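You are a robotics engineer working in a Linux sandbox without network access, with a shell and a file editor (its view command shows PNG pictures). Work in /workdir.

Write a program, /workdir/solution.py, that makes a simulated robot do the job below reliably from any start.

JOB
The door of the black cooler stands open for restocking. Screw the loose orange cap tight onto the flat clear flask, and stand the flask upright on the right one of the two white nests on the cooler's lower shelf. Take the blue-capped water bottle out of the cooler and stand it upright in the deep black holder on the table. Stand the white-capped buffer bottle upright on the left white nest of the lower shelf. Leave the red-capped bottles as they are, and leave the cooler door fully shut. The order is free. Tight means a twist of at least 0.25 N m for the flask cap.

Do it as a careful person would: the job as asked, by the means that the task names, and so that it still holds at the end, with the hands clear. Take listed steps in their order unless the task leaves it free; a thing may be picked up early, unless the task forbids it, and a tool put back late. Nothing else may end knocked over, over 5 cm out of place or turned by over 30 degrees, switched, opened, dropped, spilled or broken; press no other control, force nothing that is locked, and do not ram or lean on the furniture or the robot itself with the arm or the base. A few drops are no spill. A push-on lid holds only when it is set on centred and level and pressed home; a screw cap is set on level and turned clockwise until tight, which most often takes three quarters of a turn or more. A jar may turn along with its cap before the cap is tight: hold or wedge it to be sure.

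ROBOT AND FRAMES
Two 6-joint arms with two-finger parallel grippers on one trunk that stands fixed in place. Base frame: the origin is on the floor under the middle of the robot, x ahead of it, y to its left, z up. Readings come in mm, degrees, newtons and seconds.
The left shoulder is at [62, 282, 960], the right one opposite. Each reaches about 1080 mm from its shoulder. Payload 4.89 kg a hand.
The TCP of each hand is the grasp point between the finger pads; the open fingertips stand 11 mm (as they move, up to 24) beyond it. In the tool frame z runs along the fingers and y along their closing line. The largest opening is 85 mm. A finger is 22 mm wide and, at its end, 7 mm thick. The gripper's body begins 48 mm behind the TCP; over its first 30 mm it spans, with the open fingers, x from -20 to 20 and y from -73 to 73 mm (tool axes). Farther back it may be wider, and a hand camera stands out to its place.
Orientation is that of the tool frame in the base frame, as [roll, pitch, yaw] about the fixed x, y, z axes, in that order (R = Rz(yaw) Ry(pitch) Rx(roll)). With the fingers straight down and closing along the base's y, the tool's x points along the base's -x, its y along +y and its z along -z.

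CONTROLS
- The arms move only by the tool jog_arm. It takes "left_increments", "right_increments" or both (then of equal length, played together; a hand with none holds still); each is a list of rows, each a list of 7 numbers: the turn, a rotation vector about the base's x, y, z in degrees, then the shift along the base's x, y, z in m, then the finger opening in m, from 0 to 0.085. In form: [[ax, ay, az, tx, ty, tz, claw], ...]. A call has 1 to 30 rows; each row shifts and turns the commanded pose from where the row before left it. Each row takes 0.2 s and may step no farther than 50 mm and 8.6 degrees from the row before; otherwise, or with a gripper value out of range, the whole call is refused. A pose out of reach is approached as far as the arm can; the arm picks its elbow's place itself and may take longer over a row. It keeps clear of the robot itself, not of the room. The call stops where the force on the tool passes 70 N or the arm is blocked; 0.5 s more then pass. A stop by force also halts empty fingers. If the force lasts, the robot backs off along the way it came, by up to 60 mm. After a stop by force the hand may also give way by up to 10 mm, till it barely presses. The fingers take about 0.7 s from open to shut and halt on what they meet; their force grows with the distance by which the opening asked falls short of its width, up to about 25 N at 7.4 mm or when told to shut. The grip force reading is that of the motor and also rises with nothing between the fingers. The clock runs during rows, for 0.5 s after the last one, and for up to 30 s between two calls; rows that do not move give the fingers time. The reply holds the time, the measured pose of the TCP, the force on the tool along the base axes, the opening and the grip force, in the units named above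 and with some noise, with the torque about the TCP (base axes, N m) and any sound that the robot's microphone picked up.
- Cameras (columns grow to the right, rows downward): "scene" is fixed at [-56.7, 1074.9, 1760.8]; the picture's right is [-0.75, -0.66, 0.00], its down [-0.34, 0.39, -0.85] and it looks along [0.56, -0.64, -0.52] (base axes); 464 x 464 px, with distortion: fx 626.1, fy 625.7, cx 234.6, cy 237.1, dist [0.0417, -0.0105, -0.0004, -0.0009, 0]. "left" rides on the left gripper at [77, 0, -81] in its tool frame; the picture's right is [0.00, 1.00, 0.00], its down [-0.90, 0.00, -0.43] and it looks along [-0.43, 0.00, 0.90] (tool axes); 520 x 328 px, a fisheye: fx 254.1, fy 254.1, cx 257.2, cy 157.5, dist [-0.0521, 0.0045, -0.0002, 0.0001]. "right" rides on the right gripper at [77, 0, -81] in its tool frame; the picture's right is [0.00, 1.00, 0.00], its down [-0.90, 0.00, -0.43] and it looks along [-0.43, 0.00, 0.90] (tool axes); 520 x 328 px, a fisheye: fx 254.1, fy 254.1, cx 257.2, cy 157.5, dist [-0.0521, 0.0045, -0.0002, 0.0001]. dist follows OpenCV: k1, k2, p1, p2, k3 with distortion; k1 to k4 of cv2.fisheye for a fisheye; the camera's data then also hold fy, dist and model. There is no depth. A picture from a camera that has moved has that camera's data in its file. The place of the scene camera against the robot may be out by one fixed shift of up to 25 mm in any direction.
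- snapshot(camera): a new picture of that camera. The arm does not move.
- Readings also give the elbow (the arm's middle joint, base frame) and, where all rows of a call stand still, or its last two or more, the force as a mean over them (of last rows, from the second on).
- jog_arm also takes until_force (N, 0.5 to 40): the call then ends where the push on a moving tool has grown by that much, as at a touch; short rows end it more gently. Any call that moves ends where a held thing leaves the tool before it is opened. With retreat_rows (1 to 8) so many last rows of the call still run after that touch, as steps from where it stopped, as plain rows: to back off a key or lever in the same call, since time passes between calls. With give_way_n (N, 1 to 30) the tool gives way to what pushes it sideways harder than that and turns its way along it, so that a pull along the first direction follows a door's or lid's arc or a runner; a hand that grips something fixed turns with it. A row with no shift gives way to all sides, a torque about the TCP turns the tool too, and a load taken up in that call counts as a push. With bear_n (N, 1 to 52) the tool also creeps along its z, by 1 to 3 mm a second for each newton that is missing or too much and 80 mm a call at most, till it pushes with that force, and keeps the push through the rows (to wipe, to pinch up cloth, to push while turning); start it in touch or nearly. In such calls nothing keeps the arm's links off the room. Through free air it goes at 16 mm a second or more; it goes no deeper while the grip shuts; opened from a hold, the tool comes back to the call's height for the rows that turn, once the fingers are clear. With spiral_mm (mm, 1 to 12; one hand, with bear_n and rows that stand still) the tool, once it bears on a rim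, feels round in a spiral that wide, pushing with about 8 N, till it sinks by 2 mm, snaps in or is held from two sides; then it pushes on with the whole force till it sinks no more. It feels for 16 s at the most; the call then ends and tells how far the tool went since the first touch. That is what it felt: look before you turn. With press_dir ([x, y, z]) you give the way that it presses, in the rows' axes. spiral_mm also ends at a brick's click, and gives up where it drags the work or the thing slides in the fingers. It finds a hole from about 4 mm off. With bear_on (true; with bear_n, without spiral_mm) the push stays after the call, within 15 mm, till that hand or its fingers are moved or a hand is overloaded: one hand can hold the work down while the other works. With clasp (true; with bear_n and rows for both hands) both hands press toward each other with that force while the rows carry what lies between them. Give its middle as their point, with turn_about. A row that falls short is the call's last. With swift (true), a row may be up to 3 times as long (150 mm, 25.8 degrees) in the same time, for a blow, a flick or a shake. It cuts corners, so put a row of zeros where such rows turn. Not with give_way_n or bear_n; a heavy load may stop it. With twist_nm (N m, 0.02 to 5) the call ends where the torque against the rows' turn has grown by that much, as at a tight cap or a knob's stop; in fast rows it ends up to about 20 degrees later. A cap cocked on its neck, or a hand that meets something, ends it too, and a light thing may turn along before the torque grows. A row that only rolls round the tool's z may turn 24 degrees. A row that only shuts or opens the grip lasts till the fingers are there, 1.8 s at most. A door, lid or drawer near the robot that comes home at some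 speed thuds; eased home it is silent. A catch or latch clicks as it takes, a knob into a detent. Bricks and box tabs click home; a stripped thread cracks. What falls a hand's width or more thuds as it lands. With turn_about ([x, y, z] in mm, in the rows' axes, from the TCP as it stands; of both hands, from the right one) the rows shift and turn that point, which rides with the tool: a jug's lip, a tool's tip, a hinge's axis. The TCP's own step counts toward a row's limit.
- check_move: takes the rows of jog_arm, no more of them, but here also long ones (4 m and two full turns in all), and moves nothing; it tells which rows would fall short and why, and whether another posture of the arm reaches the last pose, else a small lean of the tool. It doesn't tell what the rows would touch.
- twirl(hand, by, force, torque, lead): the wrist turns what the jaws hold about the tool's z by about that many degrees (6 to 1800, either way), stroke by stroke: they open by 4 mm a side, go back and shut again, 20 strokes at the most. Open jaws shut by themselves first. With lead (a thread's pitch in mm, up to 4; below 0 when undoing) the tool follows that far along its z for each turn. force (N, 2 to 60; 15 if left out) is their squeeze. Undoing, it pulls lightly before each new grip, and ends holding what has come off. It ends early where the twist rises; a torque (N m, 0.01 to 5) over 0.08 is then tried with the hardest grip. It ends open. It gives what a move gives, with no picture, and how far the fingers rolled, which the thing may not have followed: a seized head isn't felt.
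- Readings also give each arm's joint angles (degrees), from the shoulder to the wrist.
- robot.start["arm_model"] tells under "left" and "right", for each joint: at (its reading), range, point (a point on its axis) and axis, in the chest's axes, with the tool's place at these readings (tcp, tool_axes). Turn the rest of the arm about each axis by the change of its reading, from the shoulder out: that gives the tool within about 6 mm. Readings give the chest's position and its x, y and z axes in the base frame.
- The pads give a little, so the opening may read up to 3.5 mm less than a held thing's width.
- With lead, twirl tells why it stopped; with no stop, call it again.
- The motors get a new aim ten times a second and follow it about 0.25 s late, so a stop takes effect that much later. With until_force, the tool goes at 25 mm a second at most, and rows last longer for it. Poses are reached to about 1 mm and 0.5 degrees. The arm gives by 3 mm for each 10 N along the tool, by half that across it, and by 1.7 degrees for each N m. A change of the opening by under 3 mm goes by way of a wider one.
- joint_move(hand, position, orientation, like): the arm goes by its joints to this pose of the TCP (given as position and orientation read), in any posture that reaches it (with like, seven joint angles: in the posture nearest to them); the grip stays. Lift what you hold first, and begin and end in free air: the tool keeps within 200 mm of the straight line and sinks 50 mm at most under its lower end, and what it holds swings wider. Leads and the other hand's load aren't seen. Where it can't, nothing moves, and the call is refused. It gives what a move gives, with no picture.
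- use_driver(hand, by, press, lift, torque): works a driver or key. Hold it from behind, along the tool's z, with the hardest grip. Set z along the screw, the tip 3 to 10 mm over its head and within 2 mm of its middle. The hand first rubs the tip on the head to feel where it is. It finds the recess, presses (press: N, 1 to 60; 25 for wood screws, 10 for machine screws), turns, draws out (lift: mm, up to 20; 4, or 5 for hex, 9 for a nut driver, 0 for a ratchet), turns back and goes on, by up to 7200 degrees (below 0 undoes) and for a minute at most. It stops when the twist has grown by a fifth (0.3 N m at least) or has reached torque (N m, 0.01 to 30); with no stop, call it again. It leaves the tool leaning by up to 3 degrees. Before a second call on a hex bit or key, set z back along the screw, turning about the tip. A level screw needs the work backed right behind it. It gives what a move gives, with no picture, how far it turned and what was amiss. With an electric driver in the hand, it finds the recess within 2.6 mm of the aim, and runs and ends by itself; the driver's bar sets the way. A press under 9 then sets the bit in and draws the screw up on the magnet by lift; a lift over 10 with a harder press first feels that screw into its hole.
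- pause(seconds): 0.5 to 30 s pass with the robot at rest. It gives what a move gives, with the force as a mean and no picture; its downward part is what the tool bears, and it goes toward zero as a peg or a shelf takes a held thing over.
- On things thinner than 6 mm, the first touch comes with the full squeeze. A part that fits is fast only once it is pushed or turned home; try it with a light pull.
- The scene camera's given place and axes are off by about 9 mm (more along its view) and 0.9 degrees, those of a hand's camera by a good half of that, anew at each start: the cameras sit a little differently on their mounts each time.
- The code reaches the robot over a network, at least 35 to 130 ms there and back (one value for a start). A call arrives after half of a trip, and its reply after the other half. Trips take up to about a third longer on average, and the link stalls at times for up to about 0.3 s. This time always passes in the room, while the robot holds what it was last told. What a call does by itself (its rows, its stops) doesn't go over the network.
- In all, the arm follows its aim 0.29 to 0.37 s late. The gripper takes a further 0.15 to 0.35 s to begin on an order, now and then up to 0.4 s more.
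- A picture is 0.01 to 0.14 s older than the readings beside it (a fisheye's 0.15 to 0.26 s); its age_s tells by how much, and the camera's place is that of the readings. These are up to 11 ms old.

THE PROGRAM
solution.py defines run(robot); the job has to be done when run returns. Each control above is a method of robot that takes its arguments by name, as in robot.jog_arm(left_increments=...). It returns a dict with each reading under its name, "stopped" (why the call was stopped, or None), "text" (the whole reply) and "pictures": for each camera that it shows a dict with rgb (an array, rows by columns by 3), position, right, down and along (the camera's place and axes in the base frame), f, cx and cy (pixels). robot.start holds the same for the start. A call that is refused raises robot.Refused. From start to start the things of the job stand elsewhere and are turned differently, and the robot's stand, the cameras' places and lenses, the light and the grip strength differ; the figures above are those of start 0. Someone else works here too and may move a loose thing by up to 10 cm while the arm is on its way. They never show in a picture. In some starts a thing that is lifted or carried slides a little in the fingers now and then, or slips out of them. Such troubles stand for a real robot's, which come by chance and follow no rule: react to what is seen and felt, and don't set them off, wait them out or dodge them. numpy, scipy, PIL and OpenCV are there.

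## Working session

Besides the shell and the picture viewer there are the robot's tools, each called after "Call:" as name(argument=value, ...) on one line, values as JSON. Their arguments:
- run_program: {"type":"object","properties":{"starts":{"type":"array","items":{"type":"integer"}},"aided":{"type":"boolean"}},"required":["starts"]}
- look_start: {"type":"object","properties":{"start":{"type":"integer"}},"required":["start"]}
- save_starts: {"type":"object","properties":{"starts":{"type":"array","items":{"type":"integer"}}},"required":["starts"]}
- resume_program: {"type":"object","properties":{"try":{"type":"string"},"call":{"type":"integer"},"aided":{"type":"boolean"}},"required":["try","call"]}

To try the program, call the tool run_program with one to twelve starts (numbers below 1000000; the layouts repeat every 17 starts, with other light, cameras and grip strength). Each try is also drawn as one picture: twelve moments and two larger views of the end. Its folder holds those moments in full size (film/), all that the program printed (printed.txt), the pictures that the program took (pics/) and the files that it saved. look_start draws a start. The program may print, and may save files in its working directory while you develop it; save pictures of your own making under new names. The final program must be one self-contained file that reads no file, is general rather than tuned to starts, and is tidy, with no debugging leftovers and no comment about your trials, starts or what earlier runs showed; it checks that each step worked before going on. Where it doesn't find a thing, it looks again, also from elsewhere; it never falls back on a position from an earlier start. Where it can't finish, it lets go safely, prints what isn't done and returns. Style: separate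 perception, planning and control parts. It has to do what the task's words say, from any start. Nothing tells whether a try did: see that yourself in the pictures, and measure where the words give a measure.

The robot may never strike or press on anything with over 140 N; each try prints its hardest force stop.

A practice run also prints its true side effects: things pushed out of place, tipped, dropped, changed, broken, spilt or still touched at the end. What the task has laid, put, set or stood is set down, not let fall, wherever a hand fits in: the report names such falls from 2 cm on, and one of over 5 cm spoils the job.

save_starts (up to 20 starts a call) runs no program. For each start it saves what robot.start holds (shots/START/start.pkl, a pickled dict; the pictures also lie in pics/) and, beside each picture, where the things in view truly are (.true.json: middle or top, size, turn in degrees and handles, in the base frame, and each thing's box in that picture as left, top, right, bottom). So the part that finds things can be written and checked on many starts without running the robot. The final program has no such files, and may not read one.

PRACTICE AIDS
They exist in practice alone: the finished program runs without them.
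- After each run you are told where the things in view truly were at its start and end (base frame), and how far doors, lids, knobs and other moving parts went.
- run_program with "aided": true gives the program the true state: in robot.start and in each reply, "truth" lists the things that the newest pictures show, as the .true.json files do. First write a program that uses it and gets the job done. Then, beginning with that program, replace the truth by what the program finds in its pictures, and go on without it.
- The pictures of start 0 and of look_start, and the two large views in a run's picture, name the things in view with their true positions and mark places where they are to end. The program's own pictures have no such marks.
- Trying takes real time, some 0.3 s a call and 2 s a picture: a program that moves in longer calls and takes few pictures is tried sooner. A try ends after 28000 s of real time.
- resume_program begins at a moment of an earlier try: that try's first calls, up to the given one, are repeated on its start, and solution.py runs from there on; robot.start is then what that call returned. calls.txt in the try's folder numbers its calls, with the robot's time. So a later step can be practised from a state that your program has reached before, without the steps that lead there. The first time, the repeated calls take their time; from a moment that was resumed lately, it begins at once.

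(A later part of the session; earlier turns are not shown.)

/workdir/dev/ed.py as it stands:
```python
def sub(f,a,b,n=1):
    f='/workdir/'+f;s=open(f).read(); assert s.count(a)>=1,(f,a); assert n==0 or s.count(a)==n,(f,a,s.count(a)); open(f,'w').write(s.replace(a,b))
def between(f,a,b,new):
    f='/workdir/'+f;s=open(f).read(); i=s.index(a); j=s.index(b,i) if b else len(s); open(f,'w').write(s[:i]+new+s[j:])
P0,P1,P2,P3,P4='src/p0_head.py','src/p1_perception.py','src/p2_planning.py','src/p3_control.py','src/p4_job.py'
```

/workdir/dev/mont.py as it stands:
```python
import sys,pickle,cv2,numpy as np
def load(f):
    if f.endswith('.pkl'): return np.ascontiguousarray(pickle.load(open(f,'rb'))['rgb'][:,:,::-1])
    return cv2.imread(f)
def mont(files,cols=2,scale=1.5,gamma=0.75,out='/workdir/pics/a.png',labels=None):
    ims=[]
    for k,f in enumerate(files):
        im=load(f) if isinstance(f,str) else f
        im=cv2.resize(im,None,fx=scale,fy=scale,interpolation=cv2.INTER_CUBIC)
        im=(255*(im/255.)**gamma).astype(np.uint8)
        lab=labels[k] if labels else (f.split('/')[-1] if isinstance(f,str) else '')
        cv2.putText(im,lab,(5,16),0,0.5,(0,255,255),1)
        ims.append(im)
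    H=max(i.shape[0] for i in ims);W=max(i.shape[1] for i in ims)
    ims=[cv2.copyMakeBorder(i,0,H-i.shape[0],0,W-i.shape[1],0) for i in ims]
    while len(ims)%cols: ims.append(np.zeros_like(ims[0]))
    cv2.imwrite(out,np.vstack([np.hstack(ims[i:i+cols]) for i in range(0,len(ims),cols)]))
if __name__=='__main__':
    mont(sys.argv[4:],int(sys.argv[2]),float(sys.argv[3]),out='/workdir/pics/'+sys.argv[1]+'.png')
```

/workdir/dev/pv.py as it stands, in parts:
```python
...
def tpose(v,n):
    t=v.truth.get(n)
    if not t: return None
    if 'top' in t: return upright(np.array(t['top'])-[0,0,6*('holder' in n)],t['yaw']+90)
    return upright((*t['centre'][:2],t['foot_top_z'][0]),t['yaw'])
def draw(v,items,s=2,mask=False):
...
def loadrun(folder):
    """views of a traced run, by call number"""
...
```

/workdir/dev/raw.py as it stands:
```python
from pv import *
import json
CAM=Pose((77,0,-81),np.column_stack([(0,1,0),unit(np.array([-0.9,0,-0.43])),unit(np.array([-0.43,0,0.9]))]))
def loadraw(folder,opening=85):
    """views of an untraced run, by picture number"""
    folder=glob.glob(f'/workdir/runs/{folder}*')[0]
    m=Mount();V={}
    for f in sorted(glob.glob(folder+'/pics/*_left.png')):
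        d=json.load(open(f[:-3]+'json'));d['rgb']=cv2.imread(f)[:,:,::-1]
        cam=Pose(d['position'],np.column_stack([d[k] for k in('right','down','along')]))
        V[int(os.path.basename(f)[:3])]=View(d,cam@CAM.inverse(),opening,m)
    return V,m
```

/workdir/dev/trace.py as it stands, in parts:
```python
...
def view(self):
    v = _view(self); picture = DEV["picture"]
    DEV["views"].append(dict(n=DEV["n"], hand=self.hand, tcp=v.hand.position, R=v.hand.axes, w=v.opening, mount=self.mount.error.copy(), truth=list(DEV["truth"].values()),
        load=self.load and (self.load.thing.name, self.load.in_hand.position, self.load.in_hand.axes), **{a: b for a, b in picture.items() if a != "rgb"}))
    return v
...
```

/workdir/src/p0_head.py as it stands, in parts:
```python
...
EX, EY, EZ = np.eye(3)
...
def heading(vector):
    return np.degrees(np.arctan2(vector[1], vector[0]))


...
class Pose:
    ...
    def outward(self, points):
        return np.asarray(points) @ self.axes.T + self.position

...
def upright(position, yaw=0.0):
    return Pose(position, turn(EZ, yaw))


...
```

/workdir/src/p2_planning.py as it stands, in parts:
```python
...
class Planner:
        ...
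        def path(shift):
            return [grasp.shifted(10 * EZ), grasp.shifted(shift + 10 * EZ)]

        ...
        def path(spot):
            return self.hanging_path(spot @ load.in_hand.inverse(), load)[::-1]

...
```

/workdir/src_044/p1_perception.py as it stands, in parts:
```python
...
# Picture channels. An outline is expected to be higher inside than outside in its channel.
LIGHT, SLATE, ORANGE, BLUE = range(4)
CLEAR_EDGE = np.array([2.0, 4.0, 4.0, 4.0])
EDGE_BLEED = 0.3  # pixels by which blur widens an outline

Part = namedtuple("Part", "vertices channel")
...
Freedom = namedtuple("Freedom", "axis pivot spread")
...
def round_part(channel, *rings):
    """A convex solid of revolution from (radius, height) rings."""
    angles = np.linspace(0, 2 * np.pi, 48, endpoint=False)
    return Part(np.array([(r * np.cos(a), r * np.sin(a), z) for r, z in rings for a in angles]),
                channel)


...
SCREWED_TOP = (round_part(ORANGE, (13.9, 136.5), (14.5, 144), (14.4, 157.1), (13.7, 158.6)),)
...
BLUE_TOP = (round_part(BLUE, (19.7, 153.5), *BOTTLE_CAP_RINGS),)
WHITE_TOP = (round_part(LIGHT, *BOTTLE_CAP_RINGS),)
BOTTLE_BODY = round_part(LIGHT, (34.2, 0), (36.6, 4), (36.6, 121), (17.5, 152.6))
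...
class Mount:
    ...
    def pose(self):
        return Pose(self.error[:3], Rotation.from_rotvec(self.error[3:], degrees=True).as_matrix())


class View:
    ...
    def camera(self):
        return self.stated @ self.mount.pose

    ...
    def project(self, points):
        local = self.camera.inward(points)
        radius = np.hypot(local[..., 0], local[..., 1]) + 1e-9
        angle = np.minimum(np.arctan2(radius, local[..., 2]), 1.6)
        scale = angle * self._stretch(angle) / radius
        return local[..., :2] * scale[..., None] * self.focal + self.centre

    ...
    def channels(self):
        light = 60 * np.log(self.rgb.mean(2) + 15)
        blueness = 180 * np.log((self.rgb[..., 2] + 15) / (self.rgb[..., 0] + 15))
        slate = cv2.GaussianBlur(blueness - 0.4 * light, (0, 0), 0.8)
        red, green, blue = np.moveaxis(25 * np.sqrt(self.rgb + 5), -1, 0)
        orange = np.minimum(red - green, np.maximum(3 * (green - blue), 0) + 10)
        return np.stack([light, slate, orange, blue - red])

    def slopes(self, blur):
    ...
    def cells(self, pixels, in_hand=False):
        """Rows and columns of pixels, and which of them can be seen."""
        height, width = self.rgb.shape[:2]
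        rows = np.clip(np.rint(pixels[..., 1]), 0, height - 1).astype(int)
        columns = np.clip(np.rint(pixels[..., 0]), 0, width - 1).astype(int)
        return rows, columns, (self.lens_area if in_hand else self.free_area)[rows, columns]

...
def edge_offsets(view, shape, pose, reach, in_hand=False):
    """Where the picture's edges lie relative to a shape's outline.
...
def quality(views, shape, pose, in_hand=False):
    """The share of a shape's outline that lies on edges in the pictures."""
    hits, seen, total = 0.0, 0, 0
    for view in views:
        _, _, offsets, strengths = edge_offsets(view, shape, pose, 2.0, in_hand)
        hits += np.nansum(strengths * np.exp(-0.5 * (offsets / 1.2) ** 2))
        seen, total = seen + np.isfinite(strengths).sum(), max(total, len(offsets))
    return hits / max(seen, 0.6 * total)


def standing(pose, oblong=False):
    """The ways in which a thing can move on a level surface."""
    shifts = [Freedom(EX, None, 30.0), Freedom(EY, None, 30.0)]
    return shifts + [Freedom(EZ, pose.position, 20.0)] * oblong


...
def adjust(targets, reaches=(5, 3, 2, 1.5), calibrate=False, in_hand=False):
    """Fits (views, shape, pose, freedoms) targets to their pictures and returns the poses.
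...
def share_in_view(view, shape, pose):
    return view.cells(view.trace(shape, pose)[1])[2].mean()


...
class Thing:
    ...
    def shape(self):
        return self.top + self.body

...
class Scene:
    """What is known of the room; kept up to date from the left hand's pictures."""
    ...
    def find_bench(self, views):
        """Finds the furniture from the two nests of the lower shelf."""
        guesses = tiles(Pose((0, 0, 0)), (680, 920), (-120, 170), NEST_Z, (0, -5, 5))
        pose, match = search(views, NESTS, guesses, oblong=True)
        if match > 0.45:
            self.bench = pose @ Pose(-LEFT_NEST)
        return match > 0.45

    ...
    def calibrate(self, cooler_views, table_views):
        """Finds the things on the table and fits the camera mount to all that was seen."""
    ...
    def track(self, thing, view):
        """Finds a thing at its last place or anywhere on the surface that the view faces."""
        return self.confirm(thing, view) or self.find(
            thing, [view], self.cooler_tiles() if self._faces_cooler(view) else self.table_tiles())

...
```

View /workdir/pics/a.png

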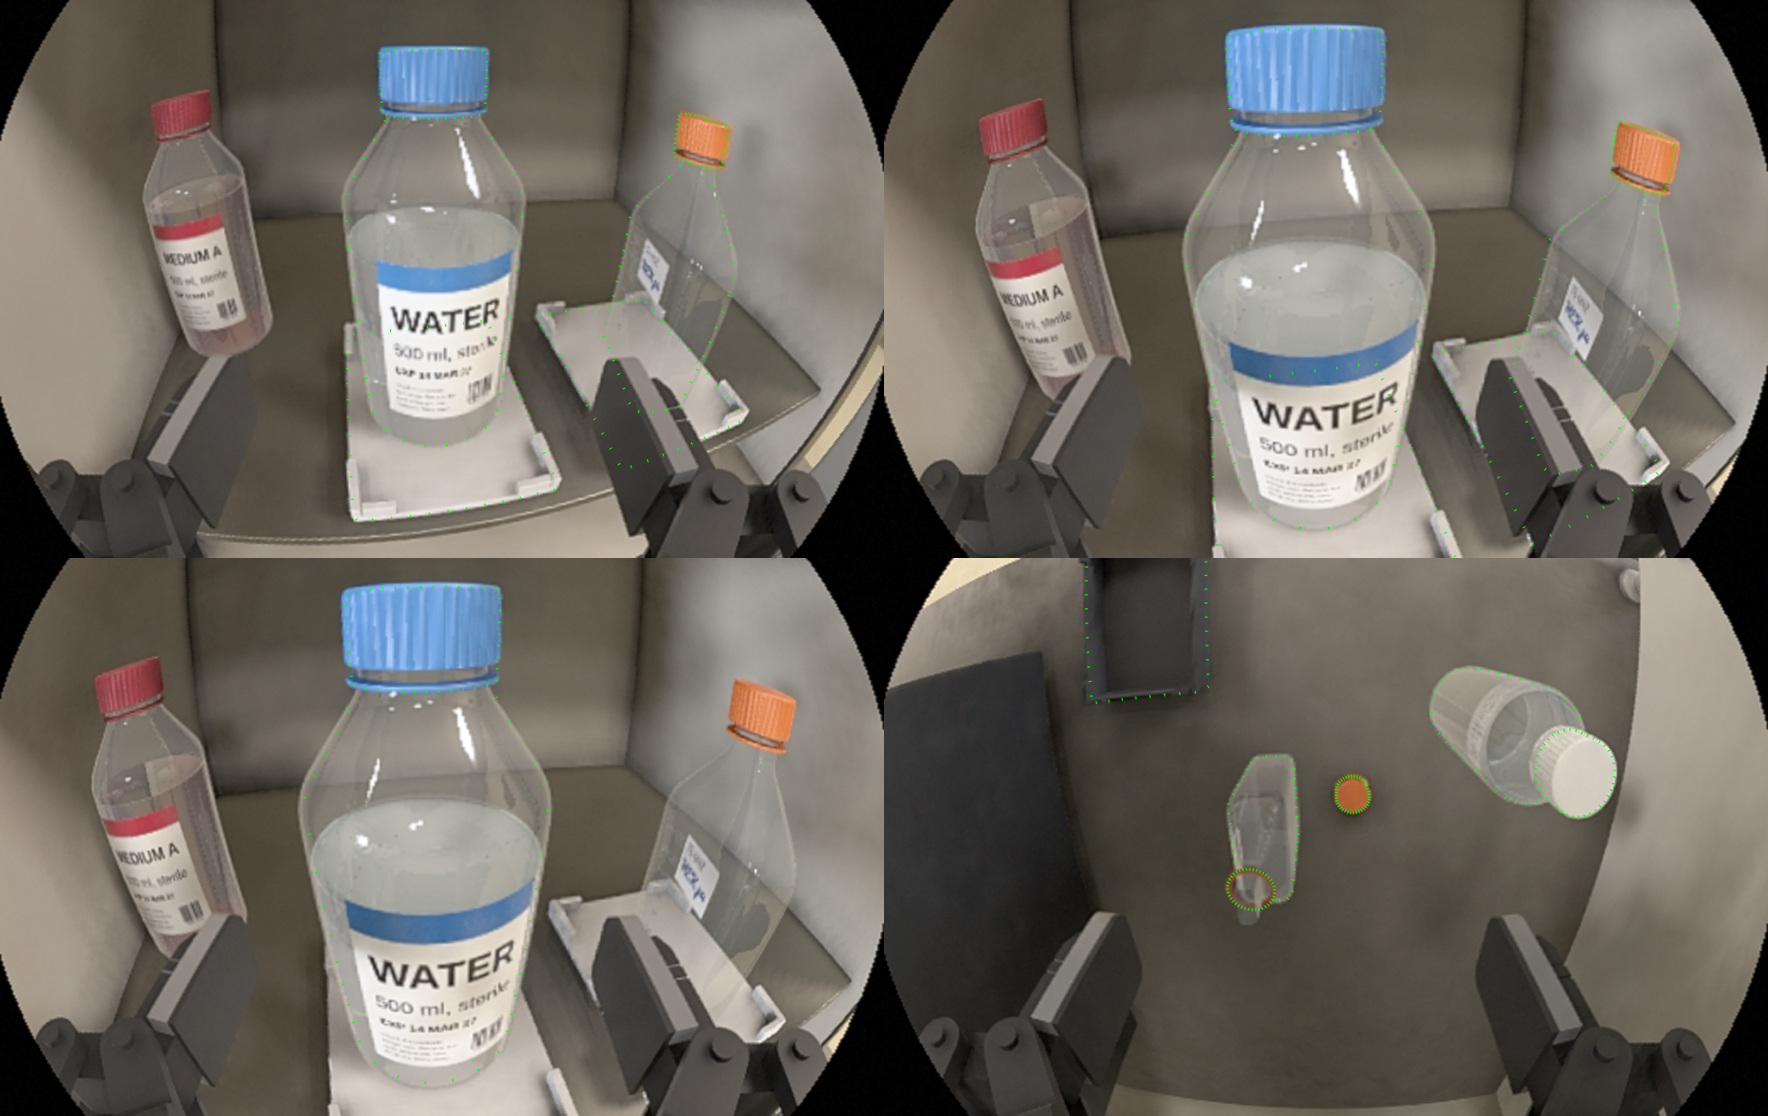

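```bash
cd /workdir/dev && python3 - <<'P'
from raw import *
V,m=loadraw('045_start108')
for n,v in V.items():
    if 150<n<290: print(n,v.hand.position,'az %.0f pitch %.0f'%(heading(v.hand.axes[:,2]),v.hand.pitch))
P
sed -n 150,215p ../runs/045_start108/calls.txt | tr '\n' ';'; cat pl.py | head -60
```

```text
151 [ 696.5  -66.5 1113.6] az -9 pitch 9
154 [ 616.    66.9 1121.9] az -10 pitch 5
156 [ 694.3   51.3 1122.2] az -10 pitch 5
159 [ 743.1   43.6 1116.6] az -10 pitch 5
163 [ 799.    33.4 1143.3] az -10 pitch 5
167 [499.8 204.2 952.3] az -10 pitch 5
170 [ 690.3  414.2 1162.2] az 0 pitch 5
172 [687.8 415.2 969.8] az 0 pitch 6
177 [583.2 415.8 923.3] az -0 pitch 5
180 [ 535.6  661.1 1163.9] az -0 pitch 5
182 [538.2 661.8 909.3] az 0 pitch 5
184 [586.7 661.9 901.6] az -0 pitch 5
193 [ 599.3  610.5 1164.1] az 0 pitch 20
195 [ 517.6  380.6 1167.4] az 15 pitch 30
198 [ 598.7  112.9 1164.5] az -15 pitch 10
201 [ 615.7   -8.8 1162.7] az -5 pitch 10
202 [ 615.7   -8.8 1162.8] az -5 pitch 10
203 [ 615.7   -8.8 1162.8] az -5 pitch 10
205 [ 597.6  111.  1165.5] az -15 pitch 10
207 [ 520.5  382.7 1164.3] az 15 pitch 30
209 [ 597.7  611.3 1165. ] az 0 pitch 20
210 [ 597.7  611.1 1165. ] az 0 pitch 20
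214 [ 519.9  381.7 1165.2] az 15 pitch 30
216 [ 599.2  111.5 1163.9] az -15 pitch 10
218 [ 616.1   -8.6 1164.7] az -5 pitch 10
219 [ 616.1   -8.5 1164.8] az -5 pitch 10
221 [ 600.4  110.4 1163.7] az -15 pitch 10
224 [ 519.5  381.9 1165.1] az 15 pitch 30
226 [ 599.7  611.5 1162.7] az 0 pitch 20
229 [ 599.7  611.4 1165.1] az 0 pitch 20
231 [ 519.4  381.  1166.1] az 15 pitch 30
233 [ 599.2  111.2 1164.1] az -15 pitch 10
235 [ 616.6   -8.4 1164.4] az -5 pitch 10
236 [ 616.6   -8.3 1164.4] az -5 pitch 10
238 [ 597.2  111.8 1165.2] az -15 pitch 10
240 [ 520.4  379.7 1167.3] az 15 pitch 30
243 [ 598.8  611.2 1163.6] az 0 pitch 20
244 [ 598.8  611.2 1163.6] az 0 pitch 20
248 [ 519.8  381.  1164.3] az 15 pitch 30
250 [ 598.9  111.3 1166.6] az -15 pitch 10
252 [ 614.6   -8.9 1165.1] az -5 pitch 10
253 [ 614.5   -9.  1165.2] az -5 pitch 10
255 [ 599.9  111.6 1164.7] az -15 pitch 10
258 [ 518.   380.2 1164.6] az 15 pitch 30
260 [ 597.1  611.5 1165.3] az -0 pitch 20
263 [ 598.2  611.6 1163.4] az -0 pitch 20
266 [ 520.6  381.5 1164.6] az 15 pitch 30
269 [ 599.   111.  1165.1] az -15 pitch 9
271 [ 614.3   -8.5 1165.6] az -5 pitch 10
272 [ 614.3   -8.4 1165.7] az -5 pitch 10
274 [ 599.6  111.  1166.4] az -15 pitch 10
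276 [ 518.   380.5 1162.9] az 15 pitch 30
278 [ 597.5  611.6 1164.5] az 0 pitch 20
279 [ 597.5  611.5 1164.6] az 0 pitch 20
282 [ 519.3  382.  1163.6] az 15 pitch 30
284 [ 600.3  112.2 1167.2] az -15 pitch 10
286 [ 613.5   -9.9 1162.8] az -5 pitch 10
288 [ 614.6   -8.5 1164.7] az -5 pitch 10
150 333.1 s jog_arm;151 333.2 s snapshot;152 336.4 s jog_arm;153 338.1 s jog_arm;154 340.6 s jog_arm;155 342.8 s jog_arm;156 345.1 s jog_arm;157 347.1 s jog_arm;158 349.0 s jog_arm;159 349.1 s snapshot;160 351.9 s jog_arm;161 352.0 s snapshot;162 354.9 s jog_arm;163 356.2 s jog_arm;164 356.3 s snapshot;165 358.6 s jog_arm;166 358.7 s snapshot;167 359.1 s snapshot;168 360.2 s snapshot;169 362.5 s jog_arm;170 362.6 s snapshot;171 365.7 s jog_arm;172 365.8 s snapshot;173 368.6 s jog_arm;174 368.7 s snapshot;175 398.8 s snapshot;176 401.5 s jog_arm;177 402.8 s jog_arm;178 402.9 s snapshot;179 405.9 s jog_arm;180 406.0 s snapshot;181 408.3 s jog_arm;182 408.4 s snapshot;183 409.4 s snapshot;184 411.6 s jog_arm;185 411.8 s snapshot;186 414.9 s jog_arm;187 416.1 s jog_arm;188 416.2 s snapshot;189 419.0 s jog_arm;190 419.1 s snapshot;191 450.4 s jog_arm;192 450.6 s snapshot;193 453.3 s jog_arm;194 453.4 s snapshot;195 456.4 s jog_arm;196 456.6 s snapshot;197 458.9 s jog_arm;198 459.0 s snapshot;199 460.0 s snapshot;200 462.3 s jog_arm;201 462.4 s snapshot;202 465.5 s jog_arm;203 465.6 s snapshot;204 468.4 s jog_arm;205 469.7 s jog_arm;206 469.8 s snapshot;207 499.9 s snapshot;208 502.6 s jog_arm;209 503.9 s jog_arm;210 504.0 s snapshot;211 507.0 s jog_arm;212 507.1 s snapshot;213 509.4 s jog_arm;214 509.4 s snapshot;215 510.4 s snapshot;import sys,json,time,pickle
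exec(''.join(open(f'/workdir/src/{n}.py').read() for n in ('p0_head','p1_perception','p2_planning')))
np.set_printoptions(precision=0,suppress=True,linewidth=220)
STOP=False
def layout(i):
    th={}
    for c in ['scene','left','right']:
        for t in json.load(open(f'/workdir/shots/{i}/pics/000_{c}.true.json'))['things']: th[t['name']]=t
    sc=Scene()
    def P(n):
        t=th[n]
        return upright(np.array(t['top'])-[0,0,6*('holder' in n)],t['yaw']+90) if 'top' in t else upright((*t['centre'][:2],t['foot_top_z'][0]),t['yaw'])
    sc.bench=Pose(np.array(th['lower left cooler nest']['top'])-LEFT_NEST);sc.cap.pose=sc.bench@Pose((850,500,800))
    sc.flask.pose=P('culture flask');sc.buffer.pose=P('buffer bottle');sc.holder.pose=P('deep plate holder seat')
    sc.water.pose=P('sterile water bottle') if 'sterile water bottle' in th else sc.bench@Pose(LEFT_NEST+[20,-15,0])
    sc.door_angle=65
    return sc
def simulate(sc,verbose=True):
    pl=Planner(sc);out=[];B=sc.bench
    t0=time.time()
    if pl.flask_should_move():
        g=pl.neck_grasp();load=held_load(sc.flask,g);p=pl.skimming_path(g,sc.flask.pose);sc.flask.pose=sc.flask.pose.shifted(p[1].position-p[0].position)
        out.append(f'MOVE pitch{g.pitch:.0f} q{wrap(heading(load.in_hand.inverse().axes[:,1]),180):.0f} c{pl.clearance(p,load=load):.0f} to{B.inward(sc.flask.pose.position)[:2]} t{time.time()-t0:.0f}')
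    g=pl.cap_grasp();out.append(f'cap p{g.pitch:.0f} y{wrap(g.yaw+180):.0f} c{pl.clearance(pl.reach_path(g),opening=46,besides=[sc.cap]):.0f}')
    load=held_load(sc.cap,g);sc.cap.pose=None
    yaw,lean=pl.hooking(load);h=(pl.cap_on_neck(yaw,lean)@load.in_hand.inverse()).at_height(HOVER_Z)
    out.append(f'hook y{wrap(h.yaw+180):.0f} c{pl.clearance([h],opening=29):.0f}')
    sc.flask.top=SEATED_TOP;g=pl.turning_grasp(FIRST_TURN);out.append(f'neck y{wrap(g.yaw+180):.0f} c{pl.clearance(pl.reach_path(g),opening=45,besides=[sc.flask]):.0f}')
    g=g.turned(EZ,-FIRST_TURN,g.position);load=Load(sc.flask,g.inverse()@sc.flask.pose,28.5);sc.flask.pose=None;sc.flask.top=SCREWED_TOP
    p=pl.hanging_path(g,load);out.append(f'hang c{pl.clearance(p,opening=29,load=load):.0f}')
    m=pl.meeting(load);out.append(f'q6 {solve_arm("left",m)[6]:.0f}')
    load=Load(sc.flask,m.turned(EZ,-105,m.position).inverse()@m@load.in_hand,28.5)
    p=pl.parking(load);sc.flask.pose=p[-1]@load.in_hand;out.append(f'park {B.inward(sc.flask.pose.position)[:2]} y{wrap(sc.flask.pose.yaw,180):.0f} h{wrap(p[-1].yaw+180):.0f}')
    at=FLIP_END
    for k in range(6):
        todo=[t for t in (sc.flask,sc.water,sc.buffer) if not sc.is_seated(t)]
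        if not todo: break
        t0=time.time()
        try: t,spot,_=pl.direct_carry(todo)
        except NoWay: t,spot,_=pl.freeing_carry(todo)
        if spot: out.append(f'RELOC {B.inward(spot.position)[:2]} t{time.time()-t0:.0f}')
        g=pl.side_grasp(t);load=held_load(t,g);c=pl._visit_room(g,load);r=pl.clearance(pl.route(at,pl.reach_path(g)[0],None),True)
        t.pose=None;at=pl.lift_path(g)[-1];lk=''
        if t is sc.water:
            L=pl.holder_lookouts(at,load);lk=f' lk{len(L)}'
            if L: at=L[0].at_height(TRAVEL_Z);lk+=str(L[0].position-sc.holder.pose.position)
        so=B.inward(pl.stopover(load)[-1].position)[:2] if STOP else ''
        p=pl.placing(load,spot or sc.seat(t));c2=pl._visit_room(p[-1],load);r2=pl.clearance(pl.route(at,p[0],load),True,72,load)
        t.pose=p[-1]@load.in_hand;at=pl.reach_path(p[-1])[0]
        out.append(f'{t.name[:3]} a{heading(g.axes[:,2]):.0f} p{g.pitch:.0f} c{c:.0f} r{r:.0f}{lk} > a{heading(p[-1].axes[:,2]):.0f} c{c2:.0f} r{r2:.0f} d{t.pose.distance(sc.seat(t)):.0f} so{so}')
    out.append(f'aside {pl.clearance(pl.route(at,B@LEFT_ASIDE,None),True):.0f} door {pl.door_arc(73).args}')
    out.append('look '+' '.join(f'{pl.clearance([B@l],True):.0f}' for l in LEVEL_LOOKOUTS)+' / '+' '.join(f'{pl.clearance([B@l]):.0f}' for l in [COOLER_LOOKOUT,COOLER_CORNER]+TABLE_LOOKOUTS)+' / '+' '.join(f'{pl.clearance([l]):.0f}' for l in BENCH_LOOKOUTS))
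    return out
if __name__=='__main__':
    for i in map(int,sys.argv[1:] or range(17)):
        sc=layout(i);t0=time.time()
        try: out=simulate(sc)
        except Unfinished as e: out=['FAIL '+str(e)]
        print(i,sc.bench.position[:2],' | '.join(out),f'{time.time()-t0:.0f}s')
```

View /workdir/runs/045_start108/film.png

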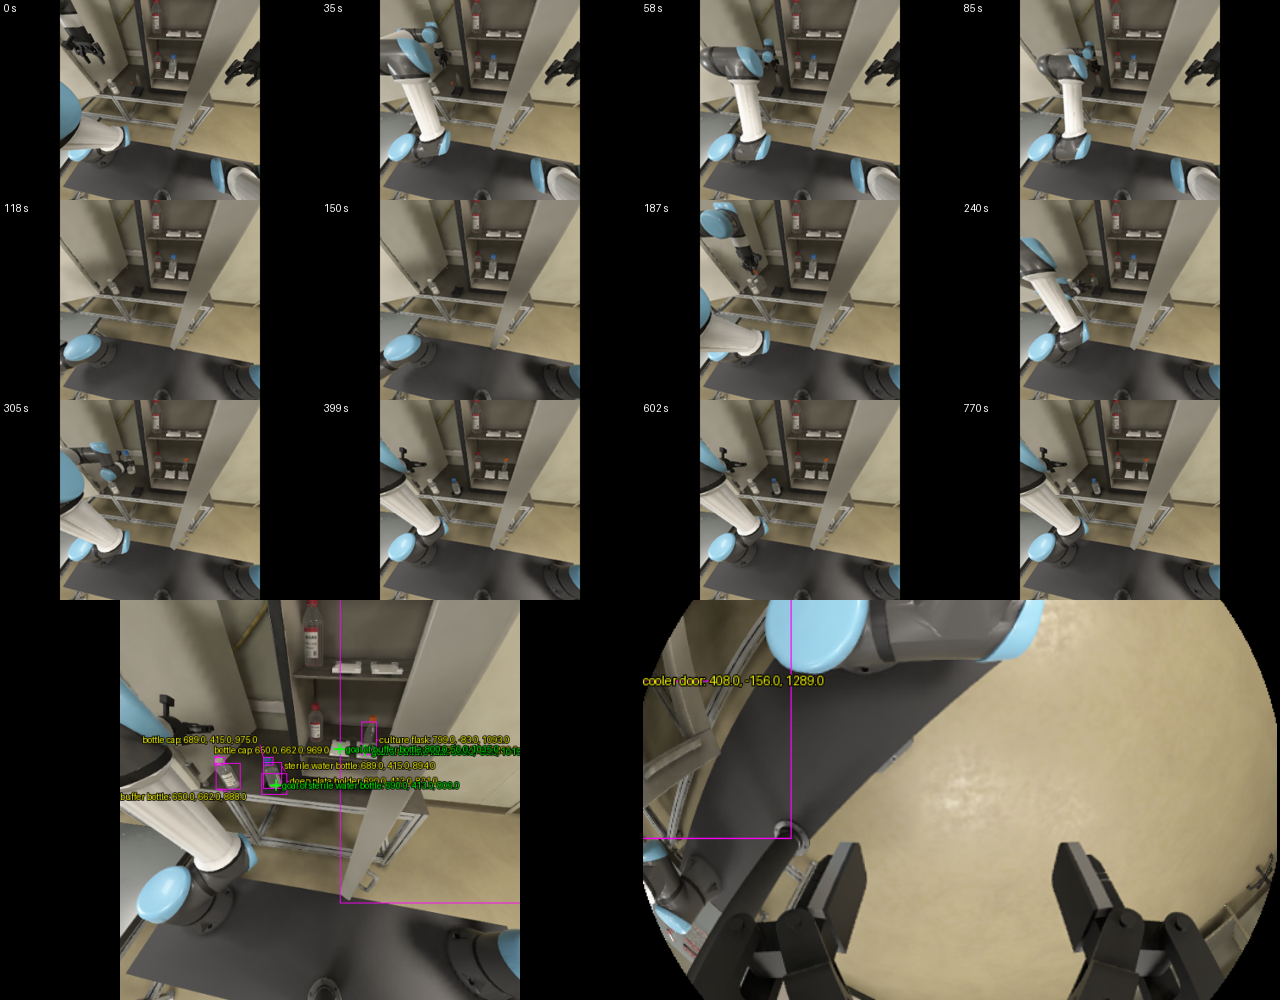

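```bash
cd /workdir/dev && python3 - <<'P'
from raw import *
V,m=loadraw('045_start108')
sc=Scene()
ks=list(V)
cv=[V[k] for k in ks[1:3]]
print(sc.find_bench(cv[:1]))
print(sc.calibrate(cv,[V[k] for k in ks[3:7]]), m.error)
sc.flask.top=SCREWED_TOP; sc.flask.pose=upright((799,-83,1015),171); sc.cap.pose=None
sc.water.pose=upright((689,415,806))
ims=[]
for k in (193,195,198,201,207,209):
    sc.buffer.pose=None
    ok=sc.track(sc.buffer,V[k]); print(k,ok,ok and sc.buffer.pose.position, ok and quality([V[k]],sc.buffer.shape,sc.buffer.pose), 'true q',quality([V[k]],sc.buffer.shape,upright((650,662,800))))
    if k in(193,195): ims.append(draw(V[k],[(sc.buffer.shape,sc.buffer.pose)]))
ims+= [draw(V[k],[]) for k in (184,201)]
mont(ims,2,0.75,1)
P
```

```text
True
True [  2.5  -1.1 -10.4  -0.4   0.2   0. ]
193 True [651.1 662.5 800. ] 0.8707418750399467 true q 0.8043413210602511
195 True [652.1 664.3 800. ] 0.958995491918855 true q 0.8443724655373767
198 True [ 901.9  196.1 1001. ] 0.6800434204093523 true q 0.0
201 True [ 901.6  195.3 1001. ] 0.8041923610255854 true q 0.0
207 True [651.4 664.1 800. ] 0.9236014823805283 true q 0.8676520761292748
209 True [650.9 662.7 800. ] 0.8789751712461359 true q 0.8082793286599917
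```

View /workdir/pics/a.png

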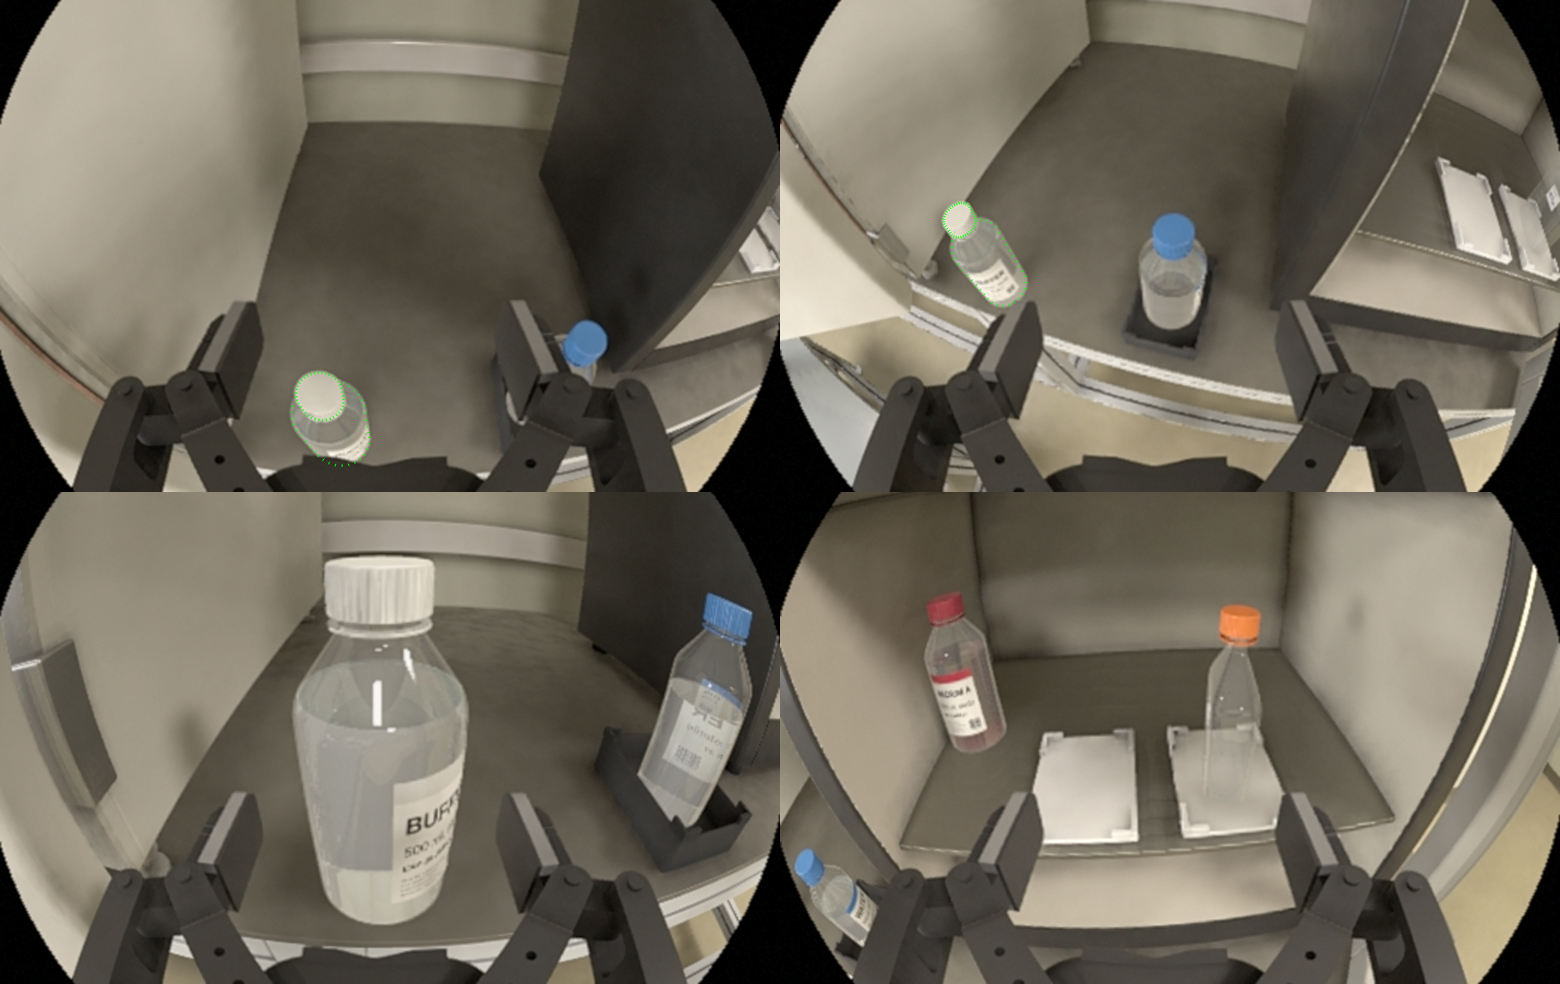

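```bash
cd /workdir/dev && ls ../runs | wc -l; for d in ../runs/*; do [ -f $d/views.pkl ] && echo -n "$(basename $d) "; done; echo; cat > reg.py <<'P'
"""perception regression set: level-hand and downward views with truth"""
from pv import *
NAMES = {"orange cap": "flask cap", "flask": "culture flask", "water bottle": "sterile water bottle","buffer bottle": "buffer bottle", "black holder": "deep plate holder seat"}
def runs(lo=28):
    seen=set()
    for f in sorted(glob.glob('/workdir/runs/*/views.pkl'),reverse=True):
        d=os.path.dirname(f);b=os.path.basename(d);n=int(b[:3]);s=b.split('start')[1]
        if n<lo or s in seen: continue
        try: V,sc=loadrun(d)
        except Exception as e: continue
        if len(V)<30 or not any(v.truth for v in V.values()): continue
        seen.add(s);yield b,V,sc
P
cat > t30.py <<'P'
from reg import *
rows=[]
for b,V,sc in runs():
    for n,v in list(V.items())[6:]:
        if v.load or v.hand.pitch>44: continue
        for th in (sc.water,sc.buffer,sc.flask):
            t=v.truth.get(NAMES[th.name]);p=tpose(v,NAMES[th.name])
            if p is None or t.get('tilt',0)>1: continue
            if th is sc.flask: th.top=SCREWED_TOP
            th.pose=p
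            if not all(share_in_view(v,s,p)>x for s,x in((th.shape,.7),(th.top,.85))): continue
            d=np.linalg.norm(p.outward((0,0,160))-v.camera.position)
            if d>170: continue
            q=quality([v],th.top,p)
            p2,=adjust([([v],th.top,p,standing(p))]);q2=quality([v],th.top,p2)
            p3,=adjust([([v],th.top,p,standing(p)+[Freedom(EZ,None,5.)])]);q3=quality([v],th.top,p3)
            rows.append((th.name,b,n,d,q,q2,q3,*v.hand.axes.T@(p2.position-p.position),p3.position[2]-p.position[2]))
for name in ('water bottle','buffer bottle','flask'):
    R=[r for r in rows if r[0]==name];A=np.array([r[3:] for r in R])
    np.set_printoptions(precision=2)
    print(name,len(A),'mean',A.mean(0),'\n   sd',A.std(0),'\n   min',A.min(0), 'q2 pct',np.percentile(A[:,2],[0,2,5,10,50]))
P
time OMP_NUM_THREADS=1 python3 t30.py
```

```text
132
017_start9 018_start9 019_start9 020_start10 020_start11 020_start12 020_start13 020_start14 020_start15 020_start16 020_start20 021_start12 021_start13 021_start15 022_start21 022_start22 022_start23 022_start24 022_start25 022_start26 022_start27 022_start28 023_start28 028_start21 028_start26 028_start27 028_start28 029_start29 029_start30 029_start31 029_start32 029_start33 029_start34 029_start35 029_start36 029_start37 029_start38 029_start39 029_start40 030_start30 030_start33 031_start33 032_start30 033_start0 033_start10 033_start3 033_start5 034_start12 034_start15 034_start2 034_start6 034_start9 035_start41 035_start42 035_start43 035_start44 035_start45 035_start46 036_start0 036_start12 036_start16 036_start4 036_start8 036_start9 037_start0 037_start12 037_start16 037_start4 037_start9 038_start1 038_start10 038_start14 038_start3 038_start7 041_start58 041_start59 041_start63 042_start1 042_start11 042_start14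 042_start7 042_start8 043_start1 043_start16 043_start3 043_start8 044_start100 044_start101 044_start102 044_start103 044_start104 044_start105 
water bottle 42 mean [136.84   0.72   0.89   0.97   0.11   0.13   1.3    0.43] 
   sd [6.94 0.15 0.09 0.01 0.09 0.61 1.06 0.34] 
   min [120.16   0.44   0.52   0.95  -0.04  -1.07  -0.43  -0.71] q2 pct [0.52 0.62 0.71 0.77 0.93]
buffer bottle 40 mean [137.9    0.8    0.92   0.96   0.02   0.1    0.16   0.11] 
   sd [7.29 0.11 0.08 0.04 0.13 0.75 1.22 0.32] 
   min [122.31   0.48   0.59   0.76  -0.16  -3.37  -1.86  -0.72] q2 pct [0.59 0.63 0.83 0.86 0.95]
flask 49 mean [134.05   0.74   0.92   0.95   0.13   0.25   0.69   0.13] 
   sd [14.74  0.13  0.04  0.03  0.18  0.57  1.04  0.43] 
   min [115.8    0.42   0.84   0.85  -0.24  -0.94  -1.48  -0.64] q2 pct [0.84 0.85 0.85 0.86 0.93]
real	0m25.511s
user	0m22.423s
sys	0m2.311s
```

```bash
cd /workdir/dev && python3 - <<'P'
from ed import *
sub(P1,'''LIGHT, SLATE, ORANGE, BLUE = range(4)
CLEAR_EDGE = np.array([2.0, 4.0, 4.0, 4.0])
EDGE_BLEED = 0.3  # pixels by which blur widens an outline
''','''LIGHT, WHITE, SLATE, ORANGE, BLUE = range(5)
CLEAR_EDGE = np.array([2.0, 2.0, 4.0, 4.0, 4.0])
EDGE_BLEED = 0.3  # pixels by which blur widens an outline
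EDGE_NOISE, MODEL_ERROR = 1.0, 0.9  # pixels and mm by which an outline may miss its edge
''')
sub(P1,"WHITE_TOP = (round_part(LIGHT,","WHITE_TOP = (round_part(WHITE,")
sub(P1,'''        return np.stack([light, slate, orange, blue - red])
''','''        colour = 60 * np.log((self.rgb.max(2) + 15) / (self.rgb.min(2) + 15))
        white = light - 4 * np.maximum(colour - 22, 0)
        return np.stack([light, white, slate, orange, blue - red])
''')
sub(P1,'''        _, _, offsets, strengths = edge_offsets(view, shape, pose, 2.0, in_hand)
        hits += np.nansum(strengths * np.exp(-0.5 * (offsets / 1.2) ** 2))
''','''        distance = np.linalg.norm(pose.outward(shape[0].vertices.mean(0)) - view.camera.position)
        tolerance = 1.2 if in_hand else np.hypot(EDGE_NOISE, MODEL_ERROR * view.focal[0] / distance)
        _, _, offsets, strengths = edge_offsets(view, shape, pose, 1.7 * tolerance, in_hand)
        hits += np.nansum(strengths * np.exp(-0.5 * (offsets / tolerance) ** 2))
''')
P
OMP_NUM_THREADS=1 python3 t30.py
cat > t31.py <<'P'
from reg import *
# colourfulness of caps and walls
rows=[]
for b,V,sc in runs():
    out=[]
    for name,top in (('buffer bottle',WHITE_TOP),('sterile water bottle',BLUE_TOP),('medium bottle',WHITE_TOP)):
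        C=[]
        for n,v in V.items():
            if v.load: continue
            p=tpose(v,name)
            if p is None or share_in_view(v,top,p)<.9: continue
            pts=p.outward(round_part(0,(10,168)).vertices);c=np.median(v.rgb[v.cells(v.project(pts))[:2]],0)
            C.append(60*np.log((c.max()+15)/(c.min()+15)))
        out.append(np.percentile(C,[5,50,95]) if C else None)
    v=list(V.values())[3];c=60*np.log((v.rgb.max(2)+15)/(v.rgb.min(2)+15))
    print(b,*out,np.percentile(c[v.free_area],[50,90]))
P
python3 t31.py
```

```text
water bottle 42 mean [136.84   0.87   0.95   0.99   0.11   0.13   1.3    0.43] 
   sd [6.94 0.07 0.05 0.01 0.09 0.61 1.06 0.34] 
   min [120.16   0.71   0.7    0.97  -0.04  -1.07  -0.43  -0.71] q2 pct [0.7  0.83 0.86 0.9  0.97]
buffer bottle 40 mean [137.9    0.91   0.96   0.98   0.02   0.11   0.16   0.11] 
   sd [7.29 0.06 0.05 0.03 0.13 0.75 1.22 0.32] 
   min [122.31   0.72   0.69   0.8   -0.16  -3.37  -1.86  -0.72] q2 pct [0.69 0.8  0.9  0.93 0.98]
flask 49 mean [134.05   0.88   0.97   0.98   0.13   0.25   0.69   0.13] 
   sd [14.74  0.08  0.02  0.01  0.18  0.57  1.04  0.43] 
   min [115.8    0.63   0.92   0.92  -0.24  -0.94  -1.48  -0.64] q2 pct [0.92 0.93 0.93 0.94 0.97]
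043_start8 [ 5.5 10.1 12.5] [40.7 43.4 46.5] [ 8.3 52.1 53.2] [15.2 18.4]
043_start3 [1.6 2.8 3.3] [44.8 53.  54.6] [1.  1.3 1.9] [ 7.2 10.6]
043_start16 [4.1 6.6 7.8] [43.5 47.4 49.6] [54.2 54.4 56.7] [11.5 14.8]
043_start1 [ 6.2  8.4 10.6] [41.8 44.  46.7] [ 6.6 31.8 55.4] [14.8 17.8]
042_start7 [ 4.7  9.6 10.9] [42.  45.3 47.3] [53.  53.7 55.5] [14.1 17.2]
042_start14 [1.2 5.8 6.9] [42.7 45.5 47.5] [8.1 8.1 8.1] [10.7 14.3]
042_start11 [4.3 7.3 8.2] [41.3 46.6 51.2] [ 4.6 29.  53.6] [12.1 15.2]
041_start63 [0.6 8.4 9.8] [41.8 47.1 51. ] [ 2.5 54.3 55.7] [13.6 16.5]
041_start59 [5.5 7.9 9.6] [43.9 46.2 49.1] [ 6.4 53.6 56.2] [12.9 15.8]
041_start58 [ 2.2  8.7 10.3] [39.8 48.1 51.7] [ 2.1 51.5 53.4] [12.7 16.8]
038_start10 [ 9.  10.7 12. ] [39.2 41.6 42.7] [55.4 55.9 56.8] [16.4 19.6]
036_start12 [4.8 5.3 5.6] [49.5 50.2 50.9] None [ 9.1 12.4]
035_start46 [ 7.7 10.3 11.6] [41.4 43.8 45.6] None [15.7 18.8]
035_start45 [ 7.3  9.6 11.9] [42.2 43.7 45.7] [16.9 54.6 54.8] [14.5 17.3]
035_start44 [ 9.8 13.3 14.7] [38.4 41.8 43.6] [19.7 55.4 56. ] [18.  21.3]
035_start43 [5.1 7.1 8.6] [42.3 44.9 48.6] [5.6 5.6 5.6] [12.8 16. ]
035_start42 [ 9.6 11.3 13.4] [37.8 41.3 42. ] [16.9 53.  53.8] [16.6 19.9]
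035_start41 [3.  8.3 9. ] [43.  44.7 45.8] None [12.5 15.6]
034_start9 [7.7 7.9 8.4] [43.5 44.7 45.8] None [13.7 16.7]
034_start15 [12.5 12.7 14.1] [39.5 41.  42.6] None [18.3 20.2]
033_start5 [9.2 9.5 9.8] [40.3 43.7 47.1] None [14.5 17.6]
033_start0 [4.1 4.3 4.5] [45.4 48.6 51.9] None [ 9.4 12.5]
030_start33 [ 8.4 12.  15. ] [32.7 40.2 43.6] [14.2 54.9 56.6] [16.8 20.1]
030_start30 [ 5.3  7.5 10.4] [44.4 47.4 52.3] None [14.1 17. ]
029_start40 [3.5 5.9 7.5] [42.5 45.4 46.4] None [12.4 15.5]
029_start39 [1.  4.2 6.8] [46.3 47.  50.2] None [ 9.6 13.4]
029_start38 [ 5.9 10.4 11.9] [42.8 46.7 47.8] [53.7 53.8 54.3] [15.1 18.7]
029_start37 [ 8.8 13.2 13.6] [36.8 38.8 41.8] None [18.5 21. ]
029_start36 [ 7.1  9.6 10.5] [42.9 45.1 45.4] [53.6 54.2 55.2] [14.7 17.6]
029_start35 [4.2 4.8 6.1] [44.7 46.3 48.1] [ 5.7 50.8 51.9] [10.6 13.9]
029_start34 [ 6.8 11.9 13.4] [33.4 41.1 43.3] [53.1 53.7 55.2] [17.3 19.9]
029_start32 [ 6.9 11.9 13.9] [36.4 40.6 42. ] [58.2 59.3 60.3] [18.4 20.9]
029_start31 [2.8 5.5 6.7] [45.9 47.6 49.3] None [10.6 13.9]
029_start29 [10.1 14.2 15.8] [36.8 40.5 42. ] [15.6 55.5 56.5] [19.8 22.8]
028_start28 [3.6 4.9 5.7] [45.2 48.5 49.8] [14.6 52.4 54.3] [10.  13.3]
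028_start27 [ 8.5 12.  12.8] [38.5 41.8 43.9] [ 7.6 54.3 55.3] [16.4 19.8]
028_start26 [ 8.2 11.5 12.5] [25.3 42.7 45.5] [5.5 5.5 5.5] [16.4 20.6]
028_start21 [ 9.  11.4 12.9] [39.9 42.  44.2] [53.4 54.5 56.1] [16.2 20.2]
```

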